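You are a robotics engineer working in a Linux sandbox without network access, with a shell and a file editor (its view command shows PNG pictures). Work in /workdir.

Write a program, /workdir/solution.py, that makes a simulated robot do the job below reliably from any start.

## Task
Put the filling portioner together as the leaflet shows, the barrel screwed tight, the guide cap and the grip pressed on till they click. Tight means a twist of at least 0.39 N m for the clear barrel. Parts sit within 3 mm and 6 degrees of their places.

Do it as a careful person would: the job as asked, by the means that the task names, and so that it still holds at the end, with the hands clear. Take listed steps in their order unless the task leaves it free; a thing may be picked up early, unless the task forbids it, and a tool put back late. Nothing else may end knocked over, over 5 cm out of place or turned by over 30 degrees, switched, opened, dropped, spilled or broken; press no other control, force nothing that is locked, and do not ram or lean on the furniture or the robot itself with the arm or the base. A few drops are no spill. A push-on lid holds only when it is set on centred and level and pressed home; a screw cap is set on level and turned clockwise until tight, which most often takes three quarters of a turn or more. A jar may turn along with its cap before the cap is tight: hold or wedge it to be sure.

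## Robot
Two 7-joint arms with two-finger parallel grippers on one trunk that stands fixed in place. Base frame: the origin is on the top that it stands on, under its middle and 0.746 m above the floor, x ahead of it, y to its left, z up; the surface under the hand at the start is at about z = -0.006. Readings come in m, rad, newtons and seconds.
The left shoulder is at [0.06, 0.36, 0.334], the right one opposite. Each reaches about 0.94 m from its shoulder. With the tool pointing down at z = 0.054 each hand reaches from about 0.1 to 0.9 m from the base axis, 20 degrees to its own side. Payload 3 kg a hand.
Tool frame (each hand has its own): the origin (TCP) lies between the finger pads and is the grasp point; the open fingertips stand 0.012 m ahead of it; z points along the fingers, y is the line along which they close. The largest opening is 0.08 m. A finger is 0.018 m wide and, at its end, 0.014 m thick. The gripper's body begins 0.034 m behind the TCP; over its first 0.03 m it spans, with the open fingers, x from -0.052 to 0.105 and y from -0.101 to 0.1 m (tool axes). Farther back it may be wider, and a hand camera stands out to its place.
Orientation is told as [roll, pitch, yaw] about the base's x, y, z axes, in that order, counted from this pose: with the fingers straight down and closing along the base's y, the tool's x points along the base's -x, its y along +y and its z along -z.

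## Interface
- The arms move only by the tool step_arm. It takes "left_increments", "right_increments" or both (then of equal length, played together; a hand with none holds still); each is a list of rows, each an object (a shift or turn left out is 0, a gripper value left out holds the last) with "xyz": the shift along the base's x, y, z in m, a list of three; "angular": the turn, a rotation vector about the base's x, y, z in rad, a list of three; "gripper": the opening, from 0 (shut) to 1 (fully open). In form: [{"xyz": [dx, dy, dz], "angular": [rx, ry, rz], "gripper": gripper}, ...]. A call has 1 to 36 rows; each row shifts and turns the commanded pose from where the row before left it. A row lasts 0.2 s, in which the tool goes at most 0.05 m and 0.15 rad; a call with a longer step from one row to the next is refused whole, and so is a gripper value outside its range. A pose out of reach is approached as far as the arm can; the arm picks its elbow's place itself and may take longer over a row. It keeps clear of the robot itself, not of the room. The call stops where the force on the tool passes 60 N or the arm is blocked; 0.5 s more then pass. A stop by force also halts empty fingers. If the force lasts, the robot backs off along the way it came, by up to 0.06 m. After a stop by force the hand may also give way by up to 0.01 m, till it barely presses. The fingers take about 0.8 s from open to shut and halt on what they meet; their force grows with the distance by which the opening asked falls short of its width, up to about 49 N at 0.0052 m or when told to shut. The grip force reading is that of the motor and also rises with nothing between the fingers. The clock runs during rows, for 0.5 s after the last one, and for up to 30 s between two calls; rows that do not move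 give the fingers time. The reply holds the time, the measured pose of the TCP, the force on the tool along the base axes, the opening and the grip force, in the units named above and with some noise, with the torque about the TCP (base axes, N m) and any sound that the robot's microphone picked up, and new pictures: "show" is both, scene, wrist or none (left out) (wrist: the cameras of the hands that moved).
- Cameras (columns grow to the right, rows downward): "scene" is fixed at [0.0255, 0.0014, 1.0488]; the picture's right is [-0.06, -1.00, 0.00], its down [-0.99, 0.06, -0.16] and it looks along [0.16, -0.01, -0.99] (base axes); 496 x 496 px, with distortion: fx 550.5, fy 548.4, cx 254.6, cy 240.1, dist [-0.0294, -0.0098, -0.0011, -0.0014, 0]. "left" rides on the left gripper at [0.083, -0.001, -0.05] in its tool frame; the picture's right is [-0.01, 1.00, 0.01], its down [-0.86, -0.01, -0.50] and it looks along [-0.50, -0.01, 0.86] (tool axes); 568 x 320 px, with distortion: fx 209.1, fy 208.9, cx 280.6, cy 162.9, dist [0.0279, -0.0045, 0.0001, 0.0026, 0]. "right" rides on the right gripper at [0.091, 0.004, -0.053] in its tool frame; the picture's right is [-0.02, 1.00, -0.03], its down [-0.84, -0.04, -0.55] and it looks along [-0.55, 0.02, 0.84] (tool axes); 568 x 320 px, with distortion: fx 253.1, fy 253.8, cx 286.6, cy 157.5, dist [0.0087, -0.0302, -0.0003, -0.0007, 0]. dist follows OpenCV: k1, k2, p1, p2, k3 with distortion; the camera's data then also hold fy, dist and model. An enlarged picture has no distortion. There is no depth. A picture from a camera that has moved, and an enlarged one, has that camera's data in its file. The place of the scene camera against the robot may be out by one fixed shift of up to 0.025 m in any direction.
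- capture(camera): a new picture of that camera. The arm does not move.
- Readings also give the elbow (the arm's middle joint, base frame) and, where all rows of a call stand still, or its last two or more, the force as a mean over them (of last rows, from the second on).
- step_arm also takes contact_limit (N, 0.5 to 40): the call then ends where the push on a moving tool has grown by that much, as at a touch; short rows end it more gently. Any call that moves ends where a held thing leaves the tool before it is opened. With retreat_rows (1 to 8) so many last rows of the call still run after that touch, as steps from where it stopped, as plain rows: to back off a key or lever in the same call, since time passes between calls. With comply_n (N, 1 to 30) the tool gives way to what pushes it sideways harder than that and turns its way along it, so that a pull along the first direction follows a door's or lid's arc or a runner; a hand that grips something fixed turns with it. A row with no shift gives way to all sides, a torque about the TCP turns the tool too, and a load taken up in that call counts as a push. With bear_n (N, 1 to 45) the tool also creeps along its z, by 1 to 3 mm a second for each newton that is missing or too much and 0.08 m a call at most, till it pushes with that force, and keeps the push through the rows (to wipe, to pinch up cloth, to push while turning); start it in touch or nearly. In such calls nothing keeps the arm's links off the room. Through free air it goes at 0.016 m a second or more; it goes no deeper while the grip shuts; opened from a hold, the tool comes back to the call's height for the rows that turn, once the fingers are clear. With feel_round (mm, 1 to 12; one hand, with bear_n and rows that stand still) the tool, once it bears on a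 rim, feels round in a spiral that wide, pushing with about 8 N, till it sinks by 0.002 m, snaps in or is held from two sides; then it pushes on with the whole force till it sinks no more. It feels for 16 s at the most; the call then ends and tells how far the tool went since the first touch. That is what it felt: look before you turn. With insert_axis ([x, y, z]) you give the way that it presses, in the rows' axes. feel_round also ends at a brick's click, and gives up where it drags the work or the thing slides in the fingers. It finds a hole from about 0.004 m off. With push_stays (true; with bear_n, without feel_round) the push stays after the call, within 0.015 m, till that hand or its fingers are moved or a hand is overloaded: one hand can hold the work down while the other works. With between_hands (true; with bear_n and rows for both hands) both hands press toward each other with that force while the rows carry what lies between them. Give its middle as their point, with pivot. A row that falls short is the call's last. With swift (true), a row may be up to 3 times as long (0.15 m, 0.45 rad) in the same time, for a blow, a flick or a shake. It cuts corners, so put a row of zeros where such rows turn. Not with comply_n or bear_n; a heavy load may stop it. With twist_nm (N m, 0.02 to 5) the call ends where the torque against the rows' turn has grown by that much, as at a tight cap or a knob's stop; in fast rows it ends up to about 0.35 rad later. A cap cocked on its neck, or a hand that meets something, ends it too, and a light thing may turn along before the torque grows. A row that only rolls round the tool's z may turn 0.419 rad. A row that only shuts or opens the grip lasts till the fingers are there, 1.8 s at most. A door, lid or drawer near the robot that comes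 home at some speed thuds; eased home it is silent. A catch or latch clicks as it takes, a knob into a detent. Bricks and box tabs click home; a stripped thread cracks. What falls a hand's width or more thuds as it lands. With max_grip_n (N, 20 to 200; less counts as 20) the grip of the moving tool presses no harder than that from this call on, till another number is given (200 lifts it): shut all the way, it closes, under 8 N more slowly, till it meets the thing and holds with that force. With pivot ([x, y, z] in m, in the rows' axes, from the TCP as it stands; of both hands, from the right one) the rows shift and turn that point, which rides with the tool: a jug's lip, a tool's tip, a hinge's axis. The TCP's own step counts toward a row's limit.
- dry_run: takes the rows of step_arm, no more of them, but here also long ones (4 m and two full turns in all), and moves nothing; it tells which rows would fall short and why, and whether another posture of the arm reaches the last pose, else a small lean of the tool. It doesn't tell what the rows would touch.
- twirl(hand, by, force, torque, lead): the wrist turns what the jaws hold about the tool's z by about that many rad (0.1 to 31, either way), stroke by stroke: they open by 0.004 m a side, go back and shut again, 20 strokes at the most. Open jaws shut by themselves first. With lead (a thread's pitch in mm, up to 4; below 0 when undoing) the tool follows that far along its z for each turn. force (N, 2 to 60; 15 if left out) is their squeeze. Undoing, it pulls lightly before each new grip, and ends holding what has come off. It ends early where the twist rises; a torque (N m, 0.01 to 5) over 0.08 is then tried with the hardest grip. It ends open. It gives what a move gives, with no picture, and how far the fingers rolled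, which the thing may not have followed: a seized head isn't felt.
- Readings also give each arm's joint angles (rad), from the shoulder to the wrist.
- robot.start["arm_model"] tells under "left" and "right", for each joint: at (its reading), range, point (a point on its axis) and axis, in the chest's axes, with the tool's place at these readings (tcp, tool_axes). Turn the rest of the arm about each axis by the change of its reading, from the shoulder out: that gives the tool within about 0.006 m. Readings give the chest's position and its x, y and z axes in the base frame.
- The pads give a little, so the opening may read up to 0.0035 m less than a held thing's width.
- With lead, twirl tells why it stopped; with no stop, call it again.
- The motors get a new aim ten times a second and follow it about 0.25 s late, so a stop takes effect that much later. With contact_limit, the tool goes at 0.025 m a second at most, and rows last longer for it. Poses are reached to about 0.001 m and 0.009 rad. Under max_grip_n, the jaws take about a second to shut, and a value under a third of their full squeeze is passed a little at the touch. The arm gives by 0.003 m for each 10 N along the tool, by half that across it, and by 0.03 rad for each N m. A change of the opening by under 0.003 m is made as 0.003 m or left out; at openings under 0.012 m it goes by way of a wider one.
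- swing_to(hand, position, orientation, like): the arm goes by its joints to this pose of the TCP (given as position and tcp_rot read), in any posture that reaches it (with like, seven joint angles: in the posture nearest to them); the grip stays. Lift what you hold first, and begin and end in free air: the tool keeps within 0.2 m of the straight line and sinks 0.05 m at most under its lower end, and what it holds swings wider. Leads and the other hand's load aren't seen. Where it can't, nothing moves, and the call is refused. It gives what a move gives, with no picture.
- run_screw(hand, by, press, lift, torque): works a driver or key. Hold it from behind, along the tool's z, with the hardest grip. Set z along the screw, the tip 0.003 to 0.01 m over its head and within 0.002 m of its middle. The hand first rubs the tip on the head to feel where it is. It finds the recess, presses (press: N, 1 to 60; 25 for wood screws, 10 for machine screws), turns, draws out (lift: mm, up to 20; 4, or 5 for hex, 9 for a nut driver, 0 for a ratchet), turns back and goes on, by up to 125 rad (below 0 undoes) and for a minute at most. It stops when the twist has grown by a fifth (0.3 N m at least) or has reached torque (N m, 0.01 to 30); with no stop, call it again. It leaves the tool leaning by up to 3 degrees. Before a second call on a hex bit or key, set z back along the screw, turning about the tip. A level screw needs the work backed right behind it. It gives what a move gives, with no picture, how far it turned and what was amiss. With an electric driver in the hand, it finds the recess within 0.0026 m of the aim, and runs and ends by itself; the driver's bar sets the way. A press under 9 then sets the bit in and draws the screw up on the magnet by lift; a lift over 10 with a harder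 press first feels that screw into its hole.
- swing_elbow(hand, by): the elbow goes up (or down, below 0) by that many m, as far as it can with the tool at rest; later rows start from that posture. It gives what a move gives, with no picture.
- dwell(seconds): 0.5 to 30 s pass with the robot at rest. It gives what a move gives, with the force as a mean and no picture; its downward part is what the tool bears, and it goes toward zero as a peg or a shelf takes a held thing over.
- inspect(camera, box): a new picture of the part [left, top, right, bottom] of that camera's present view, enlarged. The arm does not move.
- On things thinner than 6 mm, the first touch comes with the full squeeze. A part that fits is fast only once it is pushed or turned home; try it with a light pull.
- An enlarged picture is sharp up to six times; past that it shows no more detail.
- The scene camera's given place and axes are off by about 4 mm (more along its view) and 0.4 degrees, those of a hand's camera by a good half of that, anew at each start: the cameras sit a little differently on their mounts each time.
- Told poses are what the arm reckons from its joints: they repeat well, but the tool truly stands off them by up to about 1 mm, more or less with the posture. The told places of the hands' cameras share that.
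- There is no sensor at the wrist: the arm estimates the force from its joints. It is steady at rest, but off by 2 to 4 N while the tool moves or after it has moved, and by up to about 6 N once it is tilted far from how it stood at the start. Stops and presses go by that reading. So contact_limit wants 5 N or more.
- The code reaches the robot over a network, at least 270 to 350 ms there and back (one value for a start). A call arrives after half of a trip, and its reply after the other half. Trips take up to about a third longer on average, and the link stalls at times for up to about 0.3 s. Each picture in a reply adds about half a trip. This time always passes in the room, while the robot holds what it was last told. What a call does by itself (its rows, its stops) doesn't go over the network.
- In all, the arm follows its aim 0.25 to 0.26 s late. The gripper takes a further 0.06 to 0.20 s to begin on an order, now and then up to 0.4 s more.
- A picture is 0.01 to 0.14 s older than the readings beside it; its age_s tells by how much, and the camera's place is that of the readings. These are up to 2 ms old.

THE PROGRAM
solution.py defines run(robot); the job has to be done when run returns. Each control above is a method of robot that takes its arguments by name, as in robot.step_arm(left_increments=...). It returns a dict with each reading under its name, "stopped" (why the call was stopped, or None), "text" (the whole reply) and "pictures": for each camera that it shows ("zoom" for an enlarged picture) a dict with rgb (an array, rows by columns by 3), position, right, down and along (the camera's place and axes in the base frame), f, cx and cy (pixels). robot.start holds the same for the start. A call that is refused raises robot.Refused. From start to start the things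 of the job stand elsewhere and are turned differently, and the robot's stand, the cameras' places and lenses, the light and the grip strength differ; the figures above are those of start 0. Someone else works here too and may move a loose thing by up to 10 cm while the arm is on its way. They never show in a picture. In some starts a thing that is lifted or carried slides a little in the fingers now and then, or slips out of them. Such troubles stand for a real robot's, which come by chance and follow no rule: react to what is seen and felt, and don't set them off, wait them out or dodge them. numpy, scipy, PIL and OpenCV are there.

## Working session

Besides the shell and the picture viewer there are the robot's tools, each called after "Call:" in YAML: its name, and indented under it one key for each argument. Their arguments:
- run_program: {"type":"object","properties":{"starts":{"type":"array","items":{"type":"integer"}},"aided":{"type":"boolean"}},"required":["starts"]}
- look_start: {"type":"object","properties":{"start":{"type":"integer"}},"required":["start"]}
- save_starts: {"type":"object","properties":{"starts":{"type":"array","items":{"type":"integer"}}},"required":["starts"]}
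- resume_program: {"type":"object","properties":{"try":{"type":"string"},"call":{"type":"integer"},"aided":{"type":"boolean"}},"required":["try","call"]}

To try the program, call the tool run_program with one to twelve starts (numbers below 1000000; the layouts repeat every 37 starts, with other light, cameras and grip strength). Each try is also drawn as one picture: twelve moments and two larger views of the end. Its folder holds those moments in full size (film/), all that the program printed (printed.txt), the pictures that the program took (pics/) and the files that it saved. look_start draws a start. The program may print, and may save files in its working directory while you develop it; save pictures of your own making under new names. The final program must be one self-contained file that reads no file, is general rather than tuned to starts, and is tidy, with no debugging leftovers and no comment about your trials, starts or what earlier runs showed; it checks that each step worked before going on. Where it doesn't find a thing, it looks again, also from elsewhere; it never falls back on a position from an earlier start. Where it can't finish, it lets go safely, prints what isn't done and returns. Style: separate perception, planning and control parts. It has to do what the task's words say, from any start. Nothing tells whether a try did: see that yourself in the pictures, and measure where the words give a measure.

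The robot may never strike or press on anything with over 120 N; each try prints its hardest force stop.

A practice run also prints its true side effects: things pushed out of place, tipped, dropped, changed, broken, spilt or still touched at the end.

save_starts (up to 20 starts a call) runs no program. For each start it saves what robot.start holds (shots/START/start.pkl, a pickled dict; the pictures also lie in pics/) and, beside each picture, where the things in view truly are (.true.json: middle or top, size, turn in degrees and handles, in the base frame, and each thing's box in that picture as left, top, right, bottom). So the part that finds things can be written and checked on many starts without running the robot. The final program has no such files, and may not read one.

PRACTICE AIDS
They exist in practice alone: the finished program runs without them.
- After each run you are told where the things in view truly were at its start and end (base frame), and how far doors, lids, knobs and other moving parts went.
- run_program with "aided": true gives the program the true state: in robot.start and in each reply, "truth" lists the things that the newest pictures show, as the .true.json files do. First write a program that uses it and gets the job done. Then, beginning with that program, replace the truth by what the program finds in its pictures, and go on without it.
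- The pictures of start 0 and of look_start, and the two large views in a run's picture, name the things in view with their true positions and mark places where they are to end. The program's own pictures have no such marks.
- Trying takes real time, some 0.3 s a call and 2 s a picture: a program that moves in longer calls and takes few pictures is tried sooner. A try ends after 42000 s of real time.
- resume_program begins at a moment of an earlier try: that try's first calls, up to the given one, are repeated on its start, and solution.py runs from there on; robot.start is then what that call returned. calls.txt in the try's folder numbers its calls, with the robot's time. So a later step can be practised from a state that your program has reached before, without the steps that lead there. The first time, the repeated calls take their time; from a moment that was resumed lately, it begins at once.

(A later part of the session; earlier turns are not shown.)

```bash
cd /workdir && cat src/00_head.py src/10_parts.py
```

```text
"""Assembles the filling portioner with two arms and their hand cameras.

Sections: geometry and part models, perception, planning, control, the job itself.
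Lengths are in metres, angles in radians, all in the robot's base frame unless said otherwise.
"""
import itertools
from dataclasses import dataclass, replace

import cv2
import numpy as np
from scipy import ndimage
from scipy.optimize import least_squares
from scipy.spatial import ConvexHull
from scipy.spatial.transform import Rotation

# ======================================================================================
# Geometry
# ======================================================================================

MM = 0.001
UP = np.array([0.0, 0.0, 1.0])
TOOL_DOWN = np.diag([-1.0, 1.0, -1.0])
HANDS = ("left", "right")


def unit(v):
    v = np.asarray(v, float)
    return v / np.maximum(np.linalg.norm(v, axis=-1, keepdims=True), 1e-12)


def turn(vector):
    """Rotation matrix (or matrices) of a rotation vector."""
    return Rotation.from_rotvec(np.array(vector, float)).as_matrix()


def heading(angle):
    return np.array([np.cos(angle), np.sin(angle), 0.0])


def angle_between(a, b):
    return float(np.arctan2(np.linalg.norm(np.cross(a, b)), np.dot(a, b)))


def across(axis):
    """Two unit vectors square to an axis and to each other."""
    u = unit(np.cross([0.0, 1.0, 0.0] if abs(axis[2]) > 0.7 else UP, axis))
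    return u, np.cross(axis, u)


def tool_axes(yaw, lean=0.0):
    """Tool pointing down, leant about its closing line (above 0: camera side up), then turned."""
    return turn(yaw * UP) @ turn([0.0, lean, 0.0]) @ TOOL_DOWN


def box_corners(opposite):
    return np.array(list(itertools.product(*np.transpose(opposite))))


def other(hand):
    return HANDS[1 - HANDS.index(hand)]


@dataclass(frozen=True)
class Pose:
    """A frame: its origin p and its axes as the columns of R."""
    p: np.ndarray
    R: np.ndarray

    def outward(self, points):
        return np.asarray(points) @ self.R.T + self.p

    def inverse(self):
        return Pose(-self.R.T @ self.p, self.R.T)

    def shifted(self, by):
        return Pose(self.p + by, self.R)

    def __matmul__(self, inner):
        return Pose(self.outward(inner.p), self.R @ inner.R)


# ======================================================================================
# Part models
# ======================================================================================

class Shape:
    """A solid of revolution at its nominal size, perhaps with some blocks beside it.

    The outline is (radius, height) in mm, anticlockwise round its section; a block is two opposite corners.
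    tilts are the angles from the vertical, in degrees, at which it can rest on a table, the usual one first.
    """

    def __init__(self, name, colour, tilts, outline, blocks=()):
        self.name, self.colour, self.tilts = name, colour, np.radians(tilts)
        self.blocks = np.reshape(blocks, (-1, 2, 3)) * MM
        self.starts = np.array(outline, float) * MM
        self.runs = np.roll(self.starts, -1, 0) - self.starts
        self.normals = unit(self.runs[:, ::-1] * [1, -1])
        self.radius, self.height = self.starts.max(0)
        self.drums = [np.array([start, start + run]) for start, run in zip(self.starts, self.runs) if run[1] > 0]
        ring = np.array([heading(a) for a in np.arange(20) * np.pi / 10])
        self.pieces = [np.concatenate([r * ring + z * UP for r, z in drum]) for drum in self.drums]
        self.pieces += [box_corners(block) for block in self.blocks]
        self.bulk = np.average([d[:, 1].mean() for d in self.drums],
                               weights=[np.ptp(d[:, 1]) * d[:, 0].mean() ** 2 for d in self.drums])

    def distance(self, points):
        """From each point to the solid with its holes filled; below zero inside."""
        radial = np.hypot(points[..., 0], points[..., 1])
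        gaps = [np.stack([radial - d[:, 0].max(), abs(points[..., 2] - d[:, 1].mean()) - np.ptp(d[:, 1]) / 2], -1)
                for d in self.drums]
        gaps += [abs(points - block.mean(0)) - np.ptp(block, 0) / 2 for block in self.blocks]
        return np.min([np.linalg.norm(np.maximum(g, 0), axis=-1) + np.minimum(g.max(-1), 0) for g in gaps], 0)

    def edges(self, eye):
        """Points on the rims and on the contour as seen from the eye, their tangents and weights."""
        distance, bearing = np.hypot(*eye[:2]), np.arctan2(eye[1], eye[0])
        points, tangents, weights = [], [], []
        for i, ((r, z), run, normal) in enumerate(zip(self.starts, self.runs, self.normals)):
            if r > 0:
                a = np.linspace(0, 2 * np.pi, int(30 + 2500 * r), endpoint=False)
                sight = np.c_[distance * np.cos(a - bearing) - r, np.full(len(a), eye[2] - z)]
                facing = (sight @ self.normals[[i - 1, i]].T > 0).sum(1)
                convex = run @ self.normals[i - 1] < 0
                a, facing = a[facing >= 2 - convex], facing[facing >= 2 - convex]
                points.append(np.c_[r * np.cos(a), r * np.sin(a), np.full(len(a), z)])
                tangents.append(np.c_[-np.sin(a), np.cos(a), np.zeros(len(a))])
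                weights.append(np.where(facing == 1, 1.0, 0.4))
            reach = normal[0] * r - normal[1] * (eye[2] - z)
            count = int(np.linalg.norm(run) / (1.5 * MM))
            if count and r + run[0] / 2 > 0 and abs(reach) < abs(normal[0]) * distance:
                radii, heights = ([r, z] + np.outer((np.arange(count) + 0.5) / count, run)).T
                for a in bearing + np.array([1, -1]) * np.arccos(reach / (normal[0] * distance)):
                    points.append(np.c_[radii * np.cos(a), radii * np.sin(a), heights])
                    tangents.append(np.tile(unit(run[0] * heading(a) + run[1] * UP), (count, 1)))
                    weights.append(np.ones(count))
        return np.concatenate(points), np.concatenate(tangents), np.concatenate(weights)

    def hides(self, points, eye):
        """Whether the solid stands between each point and the eye."""
        way = unit(eye - points)[:, None]
        start = points[:, None]
        outward, upward = self.normals.T
        level = np.sum(self.normals * self.starts, 1) - upward * start[..., 2]
        climb = upward * way[..., 2]
        a = outward ** 2 * np.sum(way[..., :2] ** 2, -1) - climb ** 2
        b = outward ** 2 * np.sum(way[..., :2] * start[..., :2], -1) + level * climb
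        c = outward ** 2 * np.sum(start[..., :2] ** 2, -1) - level ** 2
        square = np.where(abs(outward) < 1e-6, 0.0, b * b - a * c)
        hidden = np.zeros(len(points), bool)
        for sign in (1, -1):
            t = (sign * np.sqrt(np.maximum(square, 0)) - b) / (a + 1e-12)
            hit = start + t[..., None] * way
            offset = np.stack([np.hypot(hit[..., 0], hit[..., 1]), hit[..., 2]], -1) - self.starts
            share = np.sum(offset * self.runs, -1) / np.sum(self.runs ** 2, 1)
            on_face = (abs(np.sum(offset * self.normals, -1)) < 1e-6) & (share > 0) & (share < 1)
            hidden |= np.any((square >= 0) & (t > 0.2 * MM) & on_face, 1)
        return hidden


class Wire:
    """Straight edges, each given by its two ends in mm, that hide nothing."""

    height = 0.0

    def __init__(self, lines):
        share = np.linspace(0.1, 0.9, 12)[:, None]
        lines = np.array(lines) * MM
        self.points = np.concatenate([a + share * (b - a) for a, b in lines])
        self.tangents = np.repeat(unit(lines[:, 1] - lines[:, 0]), len(share), 0)

    def edges(self, eye):
        return self.points, self.tangents, np.ones(len(self.points))

    def hides(self, points, eye):
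        return np.zeros(len(points), bool)


@dataclass(frozen=True)
class Body:
    """A shape at its true size in some frame. The pose's origin is the middle of its underside."""
    shape: Shape
    pose: Pose
    scale: float

    def outward(self, points):
        return self.pose.outward(np.asarray(points) * self.scale)

    def inward(self, points):
        return (points - self.pose.p) @ self.pose.R / self.scale

    def on_axis(self, height):
        return self.outward(height * UP)

    def distance(self, points):
        return self.scale * self.shape.distance(self.inward(points))

    def moved(self, by):
        return replace(self, pose=by @ self.pose)

    @property
    def axis(self):
        return self.pose.R[:, 2]

    @property
    def middle(self):
        return self.on_axis(self.shape.height / 2)


def resting(shape, place, level, scale, tilt=0.0, yaw=0.0):
    """A body on the table, with its bulk over the given place."""
    R = turn(yaw * UP) @ turn([0.0, tilt, 0.0])
    lowest = min((piece @ R[2]).min() for piece in shape.pieces)
    return Body(shape, Pose(np.r_[place[:2] - scale * shape.bulk * R[:2, 2], level - scale * lowest], R), scale)


def finger_boxes(gap):
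    """Opposite corners of the boxes that hold the two fingers, in the tool frame."""
    boxes = np.array([[[-9, 0, -6], [9, 15, 12]], [[-10.5, 8, -20], [10.5, 23, -6]], [[-11, 11, -40], [11, 27, -20]]])
    return [(box * MM + [0, gap / 2, 0]) * [1, side, 1] for box in boxes for side in (1, -1)]


FINGER = Wire([[(8.75, 9.3, -6), (8.75, 9.3, 8)], [(8.75, 14.2, -6), (8.75, 14.2, 8)],
               [(8.75, 0, -6), (8.75, 8, -6)], [(-8.75, 0, -6), (-8.75, 8, -6)],
               [(8.75, 0, -6), (-8.75, 0, -6)], [(8.75, 8, -6), (-8.75, 8, -6)],
               [(8.75, 8, -6), (10.25, 15.3, -20)], [(-8.75, 8, -6), (-10.25, 15.3, -20)],
               [(8.75, 15.4, -6), (10.25, 23.1, -20)]])
STAND = Shape("stand", "red", [0],
              [(13.6, 60), (32, 60), (32, 70), (23.8, 70), (23.8, 84), (14.1, 84), (13.6, 83)],
              [[(-65, -60, 0), (65, 80, 12)], [(-18, 48, 12), (18, 68, 72)], [(-17, 28, 60), (17, 48, 70)]])
NOZZLE = Shape("steel nozzle", "grey", [0, 62.7, 180],
               [(5, 0), (7.3, 0), (13, 18), (13, 30), (22.8, 30), (22.8, 39), (9, 39), (7.35, 37.5), (7.35, 20)])
VALVE = Shape("red valve", "red", [0, 54.8, 90, 180],
              [(0, 0), (4.1, 0), (6.9, 5.6), (6.9, 9), (10.45, 9), (10.45, 16.5), (8.9, 18), (0, 18)])
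SEAL = Shape("white seal ring", "white", [0, 90],
             [(13.1, 0), (20.2, 0), (22.2, 2), (22.2, 9.5), (11.1, 9.5), (11.1, 2)])
BARREL = Shape("clear barrel", "grey", [93.7, 0, 180],
               [(27, 0), (29.4, 0), (29.4, 34), (25.1, 34), (25.1, 100), (22, 100), (21, 98), (21, 33),
                (12.3, 33), (12.3, 30), (25.2, 30), (25.2, 2.2)])
PISTON = Shape("piston", "white", [0, 98.7],
               [(0, 0), (18.5, 0), (19.85, 1.5), (19.85, 8), (9.8, 8), (9.8, 18), (5, 18), (5, 105), (4, 107), (0, 107)])
RING = Shape("blue piston ring", "blue", [0, 90],
             [(11.65, 0), (18.75, 0), (20, 1.25), (20, 7.75), (18.75, 9), (11.65, 9), (10.4, 7.75), (10.4, 1.25)])
CAP = Shape("black guide cap", "black", [0, 90],
            [(27, 0), (28.5, 0), (28.5, 15), (27.5, 16), (5.65, 16), (5.65, 10), (7.6, 8), (25.5, 8), (25.5, 1.5)])
SLEEVE = Shape("brass portion sleeve", "yellow", [0, 90],
               [(6.75, 0), (10.5, 0), (11, 0.5), (11, 17.5), (10.5, 18), (6.75, 18), (5.5, 16.75), (5.5, 1.25)])
GRIP = Shape("red piston grip", "red", [0, 64.8, 90, 180],
             [(6.9, 0), (11, 0), (11, 12), (19, 17), (19, 27), (12, 32), (0, 32), (0, 13), (5.3, 13), (5.3, 1.5)])
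PARTS = (NOZZLE, VALVE, SEAL, BARREL, PISTON, RING, CAP, SLEEVE, GRIP)
```

```bash
cd /workdir && cat src/20_see.py src/30_survey.py
```

```text
# ======================================================================================
# Perception: pictures, and fitting the part models to their edges
# ======================================================================================

@dataclass(frozen=True)
class View:
    """A picture without distortion. The camera's axes are right, down, along."""
    rgb: np.ndarray
    f: float
    centre: np.ndarray
    camera: Pose
    tool: Pose = None
    gap: float = 0.0

    @staticmethod
    def of(picture):
        rgb, f, cx, cy = picture["rgb"], picture["f"], picture["cx"], picture["cy"]
        if "dist" in picture:
            lens = np.array([[f, 0, cx], [0, picture["fy"], cy], [0, 0, 1]])
            plain = np.array([[f, 0, cx], [0, f, cy], [0, 0, 1]])
            maps = cv2.initUndistortRectifyMap(lens, np.array(picture["dist"], float), None, plain,
                                               rgb.shape[1::-1], cv2.CV_32FC1)
            rgb = cv2.remap(np.maximum(rgb, 1), *maps, cv2.INTER_LINEAR)
        axes = Rotation.from_matrix(np.c_[picture["right"], picture["down"], picture["along"]])
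        return View(rgb, f, np.array([cx, cy]), Pose(np.array(picture["position"], float), axes.as_matrix()))

    def project(self, points):
        local = (points - self.camera.p) @ self.camera.R
        return self.centre + self.f * local[..., :2] / np.maximum(local[..., 2:], 1e-4)

    def shows(self, pixels, border=0):
        return np.all((pixels >= border) & (pixels <= np.array(self.rgb.shape[1::-1]) - 1 - border), -1)

    def on_level(self, pixels, height):
        """Where the rays of these pixels meet a level plane."""
        flat = (np.asarray(pixels, float) - self.centre) / self.f
        rays = np.concatenate([flat, np.ones_like(flat[..., :1])], -1) @ self.camera.R.T
        return self.camera.p + rays * (height - self.camera.p[2]) / np.minimum(rays[..., 2:], -1e-3)

    def behind_fingers(self, points):
        hidden = np.zeros(len(points), bool)
        if self.tool is None:
            return hidden
        to_tool = self.tool.inverse()
        start = to_tool.outward(points)
        way = to_tool.outward(self.camera.p) - start + 1e-9
        for corners in finger_boxes(self.gap):
            t = (corners[:, None] - start) / way
            enter, leave = t.min(0).max(1), t.max(0).min(1)
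            hidden |= (enter < leave) & (leave > 0)
        return hidden


def visible_edges(view, bodies, screens=()):
    """For each body: the edge points in sight (own frame), their normals in the picture, their weights."""
    found = []
    for body in bodies:
        points, tangents, weights = body.shape.edges(body.inward(view.camera.p))
        world = body.outward(points)
        keep = view.shows(view.project(world), 3) & ~view.behind_fingers(world)
        for screen in (*bodies, *screens):
            keep[keep] = ~screen.shape.hides(screen.inward(world[keep]), screen.inward(view.camera.p))
        points, tangents = points[keep], tangents[keep]
        way = unit(view.project(body.outward(points + 1e-4 * tangents)) - view.project(world[keep]))
        found.append((points, way[:, ::-1] * [1, -1], weights[keep]))
    return found


@dataclass(frozen=True)
class Fit:
    """Fitted values, their standard errors, and the share of the outline found in the worst picture."""
    values: np.ndarray
    errors: np.ndarray
    support: float


class EdgeFitter:
    """Adjusts some values till the edges of the modelled bodies lie on the edges in the pictures.

    scenes(values) gives, for each picture, (view, bodies to fit, bodies that only hide them).
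    spread is how far each value is expected to lie from its first guess.
    """

    CONTRAST = 3.0
    DIRECTIONS = 8

    def __init__(self, scenes, guess, spread):
        self.scenes, self.spread = scenes, np.array(spread, float)
        self.guess = self.values = np.array(guess, float)
        self.slopes = []
        for view, _, _ in scenes(self.guess):
            smooth = cv2.GaussianBlur(150 * np.log(view.rgb.astype(np.float32) + 60), (0, 0), 0.9)
            self.slopes.append([cv2.Sobel(smooth, -1, dx, 1 - dx, scale=1 / 8) for dx in (1, 0)])

    def _strength(self, power):
        return power / (power + self.CONTRAST ** 2)

    def _linearise(self):
        """Per picture: pixels of the edge points, their change with the values, normals, weights, pixels per metre."""
        def pixels(scene, edges):
            return np.concatenate([scene[0].project(b.outward(e[0])) for b, e in zip(scene[1], edges)])

        steps = 1e-3 * self.spread
        moved = [self.scenes(self.values + step) for step in np.diag(steps)]
        for k, scene in enumerate(self.scenes(self.values)):
            edges = visible_edges(*scene)
            at = pixels(scene, edges)
            change = np.stack([pixels(m[k], edges) - at for m in moved], -1) / steps
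            normals, weights = (np.concatenate([e[i] for e in edges]) for i in (1, 2))
            yield at, change, normals, weights, scene[0].f / np.linalg.norm(scene[1][-1].middle - scene[0].camera.p)

    def search(self, reach, counts):
        """Tries a grid over the first few values and keeps the point where most edges are met."""
        axes = [np.linspace(-r, r, n) for r, n in zip(reach, counts)]
        grid = np.array(list(itertools.product(*axes)))
        score, total = np.zeros(len(grid)), 1e-6
        for (gx, gy), (at, change, normals, weights, density) in zip(self.slopes, self._linearise()):
            size = 2 * int(0.6 * density * (axes[0][1] - axes[0][0])) + 3
            maps = []
            for angle in np.arange(self.DIRECTIONS) * np.pi / self.DIRECTIONS:
                c, s = np.cos(angle), np.sin(angle)
                power = np.sum((gx * c + gy * s) ** 2 - 4 * (gy * c - gx * s) ** 2, -1)
                strength = self._strength(np.maximum(power, 0) / 3).astype(np.float32)
                maps.append(np.pad(cv2.blur(cv2.dilate(strength, np.ones((size, size))), (size, size)), 1))
            which = np.round(np.arctan2(normals[:, 1], normals[:, 0]) / np.pi * self.DIRECTIONS).astype(int)
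            for i, weight in enumerate(weights):
                u, v = np.round(at[i, :, None] + change[i, :, :len(reach)] @ grid.T + 1).astype(int)
                met = maps[which[i] % self.DIRECTIONS]
                score += weight * met[v.clip(0, met.shape[0] - 1), u.clip(0, met.shape[1] - 1)]
                total += weight
        best = grid[np.argmax(score / total - 0.03 * np.sum((grid / reach) ** 2, 1))]
        self.values = self.values + np.pad(best, (0, len(self.values) - len(best)))
        return self

    def _match(self, slopes, at, normals, width):
        """How far along its normal each point has an edge, and how sure that is."""
        offsets = np.arange(-int(3 * width) - 2, int(3 * width) + 3)
        where = (at[:, None] + offsets[:, None] * normals[:, None]).astype(np.float32)
        gx, gy = (cv2.remap(g, where, None, cv2.INTER_LINEAR) for g in slopes)
        slope = np.linalg.norm(gx * normals[:, None, :1] + gy * normals[:, None, 1:], axis=-1)
        before, here, after = slope[:, :-2], slope[:, 1:-1], slope[:, 2:]
        peak = (here >= before) & (here > after)
        offset = offsets[1:-1] + peak * (after - before) / np.maximum(2 * (2 * here - before - after), 1e-6)
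        pull = peak * self._strength(here ** 2) ** 2 * np.exp(-0.5 * (offset / width) ** 2)
        total = pull.sum(1) + 1e-9
        return (pull * offset).sum(1) / total, total / (total + 0.15)

    def refine(self, widths=(1.0, 0.7, 0.5, 0.35, 0.25, 0.15, 0.1)):
        """Pulls the points to the edges near them, within a band (mm) that narrows step by step."""
        for width in widths:
            normal = np.diag(self.spread ** -2.0)
            pull = normal @ (self.guess - self.values)
            supports = []
            for slopes, (at, change, normals, weights, density) in zip(self.slopes, self._linearise()):
                if np.sum(weights == 1) < 12:
                    supports.append(0.0)
                    continue
                band = max(width * MM * density, 0.8)
                offset, sure = self._match(slopes, at, normals, band)
                J = np.einsum("nk,nkp->np", normals, change)
                weighted = J.T * weights * sure / (2.0 * band) ** 2
                normal, pull = normal + weighted @ J, pull + weighted @ offset
                supports.append(np.mean(sure[weights == 1] > 0.5))
            self.values = self.values + np.linalg.solve(normal, pull)
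        return Fit(self.values, np.sqrt(np.diag(np.linalg.inv(normal))), min(supports))



# ======================================================================================
# Perception: finding the things on the table
# ======================================================================================

class Overview:
    """A wide picture of the table with its pixels sorted by colour.

    Colours are measured against the table's green and the fingers' light grey, so a colour cast drops out.
    """

    def __init__(self, view):
        self.view = view
        fingers = [view.tool.outward(box_corners(corners)) for corners in finger_boxes(view.gap)]
        self.blind = self.draw(fingers, grow=2) | ndimage.binary_dilation(view.rgb.max(-1) == 0, iterations=2)
        red, green, blue = np.log(cv2.GaussianBlur(view.rgb.astype(np.float32), (0, 0), 0.6) + 8).transpose(2, 0, 1)
        hue = np.dstack([green - red, green - blue])
        x, y, _ = view.on_level(np.dstack(np.indices(red.shape)[::-1]), 0.0).transpose(2, 0, 1)
        below = (abs(x - 0.3) < 0.25) & (abs(y - view.camera.p[1]) < 0.3) & ~self.blind
        below &= hue[..., 0] > np.percentile(hue[below, 0], 85) - 0.1
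        tint = hue - np.median(hue[below], 0)
        greenish = (abs(tint[..., 0] - 0.03) < 0.12) & (abs(tint[..., 1]) < 0.08) & ~self.blind
        cloth = cv2.medianBlur(np.uint8(np.where(greenish[..., None], view.rgb, np.median(view.rgb[below], 0))), 71)
        light = green - np.log(cloth[..., 1] + 8.0)
        self.table = greenish & (light - 3 * tint[..., 0] < 0.42)
        contrast = np.linalg.norm(view.rgb - cloth.astype(np.float32), axis=-1)
        solid = ~self.table & ~self.blind & (contrast > 0.4 * cv2.dilate(contrast, np.ones((5, 5))))
        solid |= ndimage.binary_erosion(~self.table & ~self.blind, iterations=3)
        hue = hue - self._finger_hue(hue)
        masks = {"red": hue[..., 0] < -0.42,
                 "blue": (tint[..., 1] < -0.16) & (tint[..., 0] > 0.0),
                 "yellow": (hue[..., 1] > 0.16) & (abs(hue[..., 0] + 0.17) < 0.25)}
        self.masks = {colour: self._without_holes(mask & solid) for colour, mask in masks.items()}
        plain = ~np.any(list(self.masks.values()), 0)
        masks = {"white": light > 0.3, "black": light < 0.4, "grey": True}
        self.masks.update({colour: plain & self._without_holes(mask & solid & plain) for colour, mask in masks.items()})
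        self.things = self._without_holes(solid)

    def _finger_hue(self, hue):
        flank = [(9.5 * MM, side * (self.view.gap / 2 + y * MM), z * MM)
                 for side in (1, -1) for y, z in ((12, 0), (13, -9), (14.5, -12), (16, -15))]
        pixels = self.view.project(self.view.tool.outward(flank))
        u, v = np.round(pixels[self.view.shows(pixels)]).astype(int).T
        return np.median(hue[v, u], 0)

    def _without_holes(self, mask):
        """Fills the gaps that are no larger than a part's bore."""
        _, labels, stats, _ = cv2.connectedComponentsWithStats(np.uint8(~mask), connectivity=4)
        return mask | (stats[:, cv2.CC_STAT_AREA] < (0.05 * self.view.f / self.view.camera.p[2]) ** 2)[labels]

    def draw(self, pieces, grow=0):
        """The pixels that some convex pieces cover."""
        canvas = np.zeros(self.view.rgb.shape[:2], np.uint8)
        for piece in pieces:
            hull = cv2.convexHull(np.int32(np.round(self.view.project(piece).clip(-2000, 2000))))
            cv2.fillConvexPoly(canvas, hull, 1)
        return cv2.dilate(canvas, np.ones((2 * grow + 1,) * 2)) > 0

    def patches(self, colour):
        """The middle (in pixels) and the area of each patch of a colour. Steel and white are hard to tell apart."""
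        found = [cv2.connectedComponentsWithStats(np.uint8(self.masks[name]), connectivity=4)[2:]
                 for name in (("grey", "white") if colour in ("grey", "white") else (colour,))]
        return (np.concatenate([middles[1:] for _, middles in found]),
                np.concatenate([stats[1:, cv2.CC_STAT_AREA] for stats, _ in found]))

    def likeness(self, body):
        """How well the body's silhouette covers a patch of its colour, 0 to 1; None if it is out of sight."""
        outlines = [self.view.project(body.outward(piece)) for piece in body.shape.pieces]
        pixels = np.concatenate(outlines)
        if not self.view.shows(pixels).all():
            return None
        rim = 2 + int(0.1 * np.ptp(pixels, 0).min())
        low = np.maximum(pixels.min(0).astype(int) - rim, 0)
        high = pixels.max(0).astype(int) + rim + 2
        window = np.s_[low[1]:high[1], low[0]:high[0]]
        seen = np.maximum(self.masks[body.shape.colour][window], 0.6 * self.things[window])
        fine = np.zeros(np.multiply(seen.shape, 4), np.float32)
        for outline in outlines:
            cv2.fillConvexPoly(fine, cv2.convexHull(np.int32(4 * (outline - low + 0.5))), 1.0)
        drawn = cv2.resize(fine, seen.shape[::-1], interpolation=cv2.INTER_AREA)
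        if np.sum(drawn * self.blind[window]) > 0.1 * drawn.sum():
            return None
        beside = cv2.dilate(drawn, np.ones((2 * rim + 1,) * 2)) - drawn
        return np.sum(drawn * seen) / (drawn.sum() + np.sum(beside * seen))


def likeness(body, overviews):
    """The likeness over the pictures that show the body best; a lone picture counts for less."""
    scores = sorted((s for s in (o.likeness(body) for o in overviews) if s is not None), reverse=True)
    scores = scores[:max(2, round(0.75 * len(scores)))]
    return sum(scores) / (len(scores) + 0.15)


def climb(score, values, steps, shares):
    """Improves a score by stepping one value at a time, each round with the next share of the steps."""
    values, best = np.array(values, float), score(values)
    for share in shares:
        for step in share * np.diag(steps)[np.nonzero(steps)]:
            for way in (step, -step):
                while (tried := score(values + way)) > best:
                    values, best = values + way, tried
    return best, values


def under_robot(x, y, margin=0.0):
    """Whether places on the table lie on an arm's base plate or under the camera pole."""
    return (x < 0.155 + margin) & (abs(abs(y) - 0.36) < 0.11 + margin) | (np.hypot(np.maximum(x, 0), y) < 0.07 + margin)


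def sightings(shape, tilt, overviews, level, scale):
    """The places where some picture has a patch that could be this part, resting at this tilt."""
    places = []
    for overview in overviews:
        view = overview.view
        body = resting(shape, view.camera.p, level, scale, tilt)
        area = overview.draw([body.outward(piece) for piece in shape.pieces]).sum()
        middles, areas = overview.patches(shape.colour)
        for place in view.on_level(middles[(areas > 0.35 * area) & (areas < 2.6 * area)], body.on_axis(shape.bulk)[2]):
            if not -0.2 < place[0] < 0.9 or abs(place[1]) > 1.2 or under_robot(*place[:2], -20 * MM):
                continue
            near = [group for group in places if np.linalg.norm(group[0] - place) < 0.7 * shape.radius]
            near[0].append(place) if near else places.append([place])
    return [np.median(group, 0) for group in places]


def find_things(shapes, overviews, level, scale, known=(), tilts=lambda shape: shape.tilts[:1]):
    """The best place for each of the shapes that can be found; no two things share a place."""
    options = []
    for shape in shapes:
        for tilt in tilts(shape):
            def body_at(values):
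                return resting(shape, values[:2], level, values[3], tilt, values[2])

            def score(values):
                return likeness(body_at(values), overviews)

            turned = bool(len(shape.blocks) or 0.1 < tilt < 3.0)
            for x, y, _ in sightings(shape, tilt, overviews, level, scale):
                first = max((np.array([x, y, yaw, scale]) for yaw in np.arange(12 if turned else 1) * np.pi / 6), key=score)
                if score(first) < 0.35:
                    continue
                for about_face in (0, np.pi)[:1 + turned]:
                    steps = [4 * MM, 4 * MM, 0.12 * turned, 0.03 * (shape is STAND)]
                    best, values = climb(score, first + [0, 0, about_face, 0], steps, (1, 0.5, 0.5, 0.25)[:2 + 2 * turned])
                    options.append((best, body_at(values)))
    found = {}
    for best, body in sorted(options, key=lambda option: -option[0]):
        core = body.outward(np.outer([0, 0.5, 1], body.shape.height * UP))
        free = all(thing.distance(core).min() > 5 * MM for thing in (*known, *found.values()))
        if best > 0.45 and free and body.shape not in found:
            found[body.shape] = body
        if DEBUG: DEBUG.append((best, body))
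    return found


class Surroundings:
    """All that is neither the robot nor a part: the walls, and a map of how high things stand on the table.

    Space is free where some picture shows the table through it. With no pictures, little is taken to be free.
    """

    CORNER = np.array([-0.25, -1.1])
    CELLS = (192, 384)
    CELL = 0.006
    LAYER = 0.01
    TALLEST = 0.32
    LEAFLET = np.array([0.192, 0.418, 0.264])

    def __init__(self, overviews=(), level=0.0, bodies=()):
        self.level = level
        self.places = self.CORNER + self.CELL * np.dstack(np.indices(self.CELLS))
        if overviews:
            bare = self._bare_table(overviews, bodies)
            outline = np.r_[self.places[ndimage.binary_opening(bare, iterations=2)], [(-0.05, 0.5), (-0.05, -0.5)]]
        else:
            outline = box_corners([(-0.05, -0.52), (0.68, 0.52)])
        sides = ConvexHull(outline).equations
        self.walls = sides[sides[:, 0] > -0.35]
        self.on_table = np.all(self.places @ sides[:, :2].T + sides[:, 2] < -2 * self.CELL, -1)
        self.on_table &= ~under_robot(*self.places.transpose(2, 0, 1), 10 * MM)
        if overviews:
            self.heights = np.minimum(self._carve(overviews, self.on_table & ~bare), self._leaflet(bare))
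        else:
            self.heights = self.TALLEST * (self.places[..., 0] > 0.3)
        self.field = self._distance_field()

    def _spread(self, view, mask, height=0.0):
        """A mask of a picture, laid on the map's cells at some height over the table."""
        cell_to_ray = np.c_[self.CELL * np.eye(3)[:, [1, 0]], np.r_[self.CORNER, self.level + height] - view.camera.p]
        lens = np.array([[view.f, 0, view.centre[0]], [0, view.f, view.centre[1]], [0, 0, 1]])
        return cv2.warpPerspective(np.uint8(mask), lens @ view.camera.R.T @ cell_to_ray, self.CELLS[::-1],
                                   flags=cv2.INTER_NEAREST | cv2.WARP_INVERSE_MAP) > 0

    def _bare_table(self, overviews, bodies):
        """The cells that are seen to be table, or that only a known part hides."""
        seen, behind_part, behind_other = np.zeros((3, *self.CELLS), bool)
        pieces = [body.outward(piece) for body in bodies for piece in body.shape.pieces]
        for overview in overviews:
            parts = overview.draw(pieces, grow=3) & ~overview.blind
            seen |= self._spread(overview.view, overview.table)
            behind_part |= self._spread(overview.view, parts)
            behind_other |= self._spread(overview.view, ~parts & ~overview.blind)
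        under_part = np.zeros(self.CELLS, np.uint8)
        for piece in pieces:
            cv2.fillConvexPoly(under_part, cv2.convexHull(np.int32((piece[:, :2] - self.CORNER)[:, ::-1] / self.CELL + 0.5)), 1)
        return seen | behind_part & ~behind_other | ndimage.binary_dilation(under_part, iterations=2)

    def _carve(self, overviews, taken):
        heights = np.zeros(self.CELLS)
        taken = ndimage.binary_opening(ndimage.binary_closing(taken), np.ones((2, 2))) & (self.places[..., 0] > 0)
        for height in np.arange(self.LAYER, self.TALLEST + 1e-6, self.LAYER):
            heights[taken] = height
            through = np.any([self._spread(overview.view, overview.table, height) for overview in overviews], 0)
            taken &= ndimage.binary_closing(~through)
        return heights

    def _leaflet(self, bare):
        """A bound on the heights: the leaflet's front slopes back, which no picture from above can show."""
        best, bound = 1.5, np.full(self.CELLS, np.inf)
        near = self.CELL * (np.dstack(np.indices((61, 101))) - (30, 50))
        for yaw, scale in itertools.product(np.linspace(-0.3, 0.3, 21), np.linspace(0.91, 1.09, 7)):
            depth, width, height = scale * self.LEAFLET
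            axes = turn(yaw * UP)[:2, :2]
            x, y = (near @ axes).transpose(2, 0, 1)
            outside = np.maximum(-x - depth / 2, abs(y) - width / 2)
            rim, foot = ((x < 0) & (abs(outside - middle) < 0.007) for middle in (0.007, -0.007))
            score = 1 + cv2.filter2D(np.float32(bare), -1, rim / rim.sum() - foot / foot.sum())
            if score.max() > best:
                best = score.max()
                x, y = ((self.places - self.places.reshape(-1, 2)[score.argmax()]) @ axes).transpose(2, 0, 1)
                tent = np.clip(1 + (x + 0.008) / (depth / 2), 0, 1.08) * height
                bound = np.where((x > -depth / 2 - 0.01) & (abs(y) < width / 2 + 0.02), tent, np.inf)
        return bound

    def _distance_field(self):
        layers = np.arange(0, self.TALLEST + 0.15, self.LAYER, dtype=np.float32)
        squares = np.ones((len(layers), *self.CELLS), np.float32)
        for k, height in enumerate(layers[layers <= self.heights.max() + self.LAYER / 2]):
            free = np.uint8(self.heights <= max(height - self.LAYER / 2, 0))
            beside = np.maximum(cv2.distanceTransform(free, cv2.DIST_L2, 5).clip(0, 200) - 0.5, 0) * self.CELL
            squares[k:] = np.minimum(squares[k:], beside ** 2 + (layers[k:, None, None] - height) ** 2)
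        return np.sqrt(squares)

    def to_walls(self, points):
        return -np.max(points[..., :2] @ self.walls[:, :2].T + self.walls[:, 2], -1)

    def to_clutter(self, points):
        cells = np.concatenate([(points[..., 2:] - self.level) / self.LAYER, (points[..., :2] - self.CORNER) / self.CELL], -1)
        return ndimage.map_coordinates(self.field, np.moveaxis(cells, -1, 0), order=1, mode="nearest")
```

```bash
cd /workdir && cat src/40_kin.py dev/lib.py dev/base.py
```

```text
# ======================================================================================
# Planning: kinematics
# ======================================================================================

def spin(axis, angles):
    """Rotation matrices about one axis for many angles."""
    K = np.cross(np.eye(3), axis)
    angles = np.asarray(angles)[..., None, None]
    return np.eye(3) + np.sin(angles) * K + (1 - np.cos(angles)) * (K @ K)


def apply(R, v):
    return (R @ v[..., None])[..., 0]


def angle_about(axis, start, end):
    """The turn about an axis that takes one vector to another."""
    return np.arctan2(np.cross(start, end) @ axis, np.sum(start * end, -1) - (start @ axis) * (end @ axis))


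def two_turns(outer, inner, start, end, branch):
    """Turns about two square axes (the inner one first) that take start to end; NaN where none does."""
    a, b = end @ outer, start @ inner
    rest = np.sum(end * end, -1) - a * a - b * b
    c = branch * np.sqrt(np.where(rest >= 0, rest, np.nan))
    via = a[:, None] * outer + b[:, None] * inner + c[:, None] * np.cross(outer, inner)
    return angle_about(outer, via, end), angle_about(inner, start, via)


class Arm:
    """Forward and inverse kinematics of one arm, described as it stands with all joints at zero."""

    def __init__(self, model, chest):
        self.limits = np.array(model["range"])
        self.axes = unit(np.array(model["axis"]) @ chest.R.T)
        self.points = chest.outward(model["point"])
        tool = chest @ Pose(np.array(model["tcp"]), np.array(model["tool_axes"]).T)
        R, t = (x[0] for x in self.links(-np.array([model["at"]])))
        self.axes, self.points = apply(R, self.axes), apply(R, self.points) + t
        self.tool = Pose(t[6], R[6]) @ tool
        self.shoulder, self.elbow, self.wrist = self.points[[1, 3, 5]]

    def links(self, postures):
        """The turn and shift of each of the seven links, for many postures."""
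        R, t = np.eye(3), np.zeros(3)
        turns, shifts = [], []
        for axis, point, angles in zip(self.axes, self.points, np.asarray(postures).T):
            joint = spin(axis, angles)
            R, t = R @ joint, t + apply(R, point - joint @ point)
            turns.append(R)
            shifts.append(t)
        return np.stack(turns, 1), np.stack(shifts, 1)

    def pose(self, posture):
        R, t = self.links([posture])
        return Pose(t[0, 6], R[0, 6]) @ self.tool

    def slack(self, postures):
        """How far each joint is from the nearer end of its range."""
        return np.minimum(postures - self.limits[:, 0], self.limits[:, 1] - postures)

    def postures(self, pose, step=0.03):
        """All postures that reach a pose, sampled along the last joint."""
        last, wrist_branch, shoulder_branch = (
            g.ravel() for g in np.meshgrid(np.arange(*self.limits[6], step), [1, -1], [1, -1]))
        whole = pose @ self.tool.inverse()
        back = spin(self.axes[6], -last)
        R, t = whole.R @ back, whole.outward(self.points[6] - back @ self.points[6])
        seen_from_hand = apply(R.transpose(0, 2, 1), self.shoulder - t) - self.wrist
        upper, fore = self.elbow - self.shoulder, self.wrist - self.elbow
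        cosine = ((np.sum(seen_from_hand ** 2, -1) - upper @ upper - fore @ fore)
                  / (2 * np.linalg.norm(upper) * np.linalg.norm(fore)))
        q = np.empty((len(last), 7))
        q[:, 3] = angle_about(self.axes[3], fore, upper) + np.arccos(np.where(abs(cosine) <= 1, cosine, np.nan))
        seen_from_forearm = spin(self.axes[3], -q[:, 3]) @ -upper - fore
        q[:, 4], q[:, 5] = two_turns(self.axes[4], self.axes[5], seen_from_hand, seen_from_forearm, wrist_branch)
        for j in (5, 4, 3):
            R = R @ spin(self.axes[j], -q[:, j])
        along = np.broadcast_to(self.axes[2], (len(q), 3))
        q[:, 0], q[:, 1] = two_turns(self.axes[0], self.axes[1], along, R @ self.axes[2], shoulder_branch)
        R = spin(self.axes[1], -q[:, 1]) @ spin(self.axes[0], -q[:, 0]) @ R
        q[:, 2] = angle_about(self.axes[2], self.axes[1], R @ self.axes[1])
        q[:, 6] = last
        return q[np.all(self.slack(q) > 0.02, 1)]

    def follow(self, posture, poses):
        """The postures of the least joint motion through a row of poses; None if a joint runs out."""
        q, path = np.array(posture, float), []
        for pose in poses:
            for _ in range(8):
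                R, t = (x[0] for x in self.links([q]))
                now = Pose(t[6], R[6]) @ self.tool
                miss = np.r_[pose.p - now.p, Rotation.from_matrix(pose.R @ now.R.T).as_rotvec()]
                if np.linalg.norm(miss) < 5e-4:
                    break
                axes = apply(R, self.axes)
                J = np.c_[np.cross(axes, now.p - apply(R, self.points) - t), axes].T
                q = q + J.T @ np.linalg.solve(J @ J.T + 1e-5 * np.eye(6), miss)
            else:
                return None
            if self.slack(q).min() < 0.01:
                return None
            path.append(q)

import glob,pickle,json,time,sys
for _f in sorted(glob.glob('/workdir/src/*.py')): exec(compile(open(_f).read(),_f,'exec'))
from PIL import Image
np.set_printoptions(precision=3,suppress=True,linewidth=200)
def loadview(f):
    p=pickle.load(open(f,'rb')); v=View.of(p)
    if 'tcp' in p: v=replace(v,tool=Pose(p['tcp'],p['R']),gap=p['gap'])
    return v,p
def overlay(view,bodies,screens=(),k=2,crop=True,size=None):
    im=cv2.resize(np.ascontiguousarray(view.rgb),None,fx=k,fy=k,interpolation=cv2.INTER_CUBIC); al=[]
    for b,(pts,n,w) in zip(bodies,visible_edges(view,bodies,screens)):
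        uv=(view.project(b.outward(pts))+0.5)*k-0.5; al.append(uv)
        for (u,v),ww in zip(uv,w): cv2.circle(im,(int(round(u)),int(round(v))),1,(255,255,0) if ww==1 else (0,255,255),-1)
    al=np.concatenate(al)
    if crop and len(al):
        c=(al.min(0)+al.max(0))/2; r=(al.max(0)-al.min(0)).max()/2+10
        im=cv2.getRectSubPix(im,(int(2*r),int(2*r)),tuple(float(round(x)) for x in c))
    if size: im=cv2.resize(im,(size,size),interpolation=cv2.INTER_AREA)
    return im
def sheet(ims,cols,out='/workdir/tmp/a.png'):
    h=max(i.shape[0] for i in ims);w=max(i.shape[1] for i in ims);rows=-(-len(ims)//cols)
    G=np.zeros((rows*h,cols*w,3),np.uint8)
    for k,i in enumerate(ims): G[k//cols*h:k//cols*h+i.shape[0],k%cols*w:k%cols*w+i.shape[1]]=i
    Image.fromarray(G).save(out)
DEBUG=[]
RUNS=[f'/workdir/runs/007_start{s}' for s in range(12)]+[f'/workdir/runs/016_start{s}' for s in (13,14,17,19,24,31,32,35)]
def survey(r): return [loadview(f'{r}/v_{h}{k}.pkl')[0] for h in HANDS for k in range(5)], json.load(open(r+'/truth.json'))
def tname(s): return 'portioner stand' if s is STAND else s.name
import numpy as np, pickle
from scipy.spatial.transform import Rotation as Rot
from PIL import Image
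R0=np.diag([-1.,1,-1])
def rz(a): return Rot.from_rotvec([0,0,a]).as_matrix()
def ry(a): return Rot.from_rotvec([0,a,0]).as_matrix()
def toolR(yaw,tilt=0): return rz(yaw)@ry(tilt)@R0
LOG=open('log.txt','w')
def log(*a): print(*a,file=LOG,flush=True)
np.set_printoptions(precision=4,suppress=True,linewidth=200)
class Bot:
    def __init__(s,robot):
        s.r=robot; s.last=robot.start; s.truth={}; s.pics=[]; s.upd(robot.start)
    def upd(s,r):
        if 'left_position' in r or 'right_position' in r: s.last={**s.last,**r}
        for t in r.get('truth') or []: s.truth[t['name']]=t
        return r
    def pos(s,h): return np.array(s.last[h+'_position'])
    def R(s,h): return Rot.from_euler('xyz',s.last[h+'_tcp_rot']).as_matrix()@R0
    def q(s,h): return np.array(s.last[h+'_joint angles'])
    def show(s,h,tag=''):
        L=s.last
        extra=[l for l in L['text'].split('\n') if not l.startswith(('left_','right_','chest','t:'))]
        log(tag,'t',L['t'],s.pos(h),L[h+'_tcp_rot'],'F',L[h+'_ft_force'],'T',L[h+'_torque'],'gap',L[h+'_finger_gap'],L[h+'_gripper_force'],'q',L[h+'_joint angles'],L['stopped'],extra)
    def rows(s,h,rows,**k):
        r=s.upd(s.r.step_arm(**{h+'_increments':rows},**k)); s.show(h,'rows%d'%len(rows)); return r
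    def move(s,h,p,R=None,step=0.04,**k):
        d=np.array(p)-s.pos(h)
        w=np.zeros(3) if R is None else Rot.from_matrix(R@s.R(h).T).as_rotvec()
        n=int(max(1,np.ceil(np.linalg.norm(d)/step),np.ceil(np.linalg.norm(w)/0.14)))
        n=min(n,36)
        return s.rows(h,[{'xyz':(d/n).tolist(),'angular':(w/n).tolist()}]*n,**k)
    def grip(s,h,w,**k): return s.rows(h,[{'gripper':float(np.clip(w/0.08,0,1))}],**k)
    def swing(s,h,p,R,like=None):
        k={} if like is None else {'like':[float(x) for x in like]}
        r=s.upd(s.r.swing_to(hand=h,position=[float(x) for x in p],orientation=Rot.from_matrix(R@R0).as_euler('xyz').tolist(),**k)); s.show(h,'swing'); return r
    def cap(s,c,name=None):
        p=s.upd(s.r.capture(camera=c))['pictures'][c]; s.keep(p,c,name); return p
    def keep(s,p,c,name):
        if name:
            Image.fromarray(p['rgb']).save(name+'.png')
            p=dict(p)
            if c!='scene': p['tcp']=s.pos(c); p['R']=s.R(c); p['gap']=s.last[c+'_finger_gap']
            p['truth']=dict(s.truth); p['cam']=c
            pickle.dump(p,open(name+'.pkl','wb'))
    def zoom(s,c,p,X,rad,name=None):
        d=np.array(X)-p['position']; z=d@p['along']
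        u=p['cx']+p['f']*(d@p['right'])/z; v=p['cy']+p['f']*(d@p['down'])/z
        H,W=p['rgb'].shape[:2]
        hh=min(max(rad*p['f']/z*np.linalg.norm(d)/z,H/12),H/2); hw=hh*W/H
        u=np.clip(u,hw,W-hw); v=np.clip(v,hh,H-hh)
        z=s.upd(s.r.inspect(camera=c,box=[int(u-hw),int(v-hh),int(u+hw),int(v+hh)]))['pictures']['zoom']; s.keep(z,c,name); return z
```

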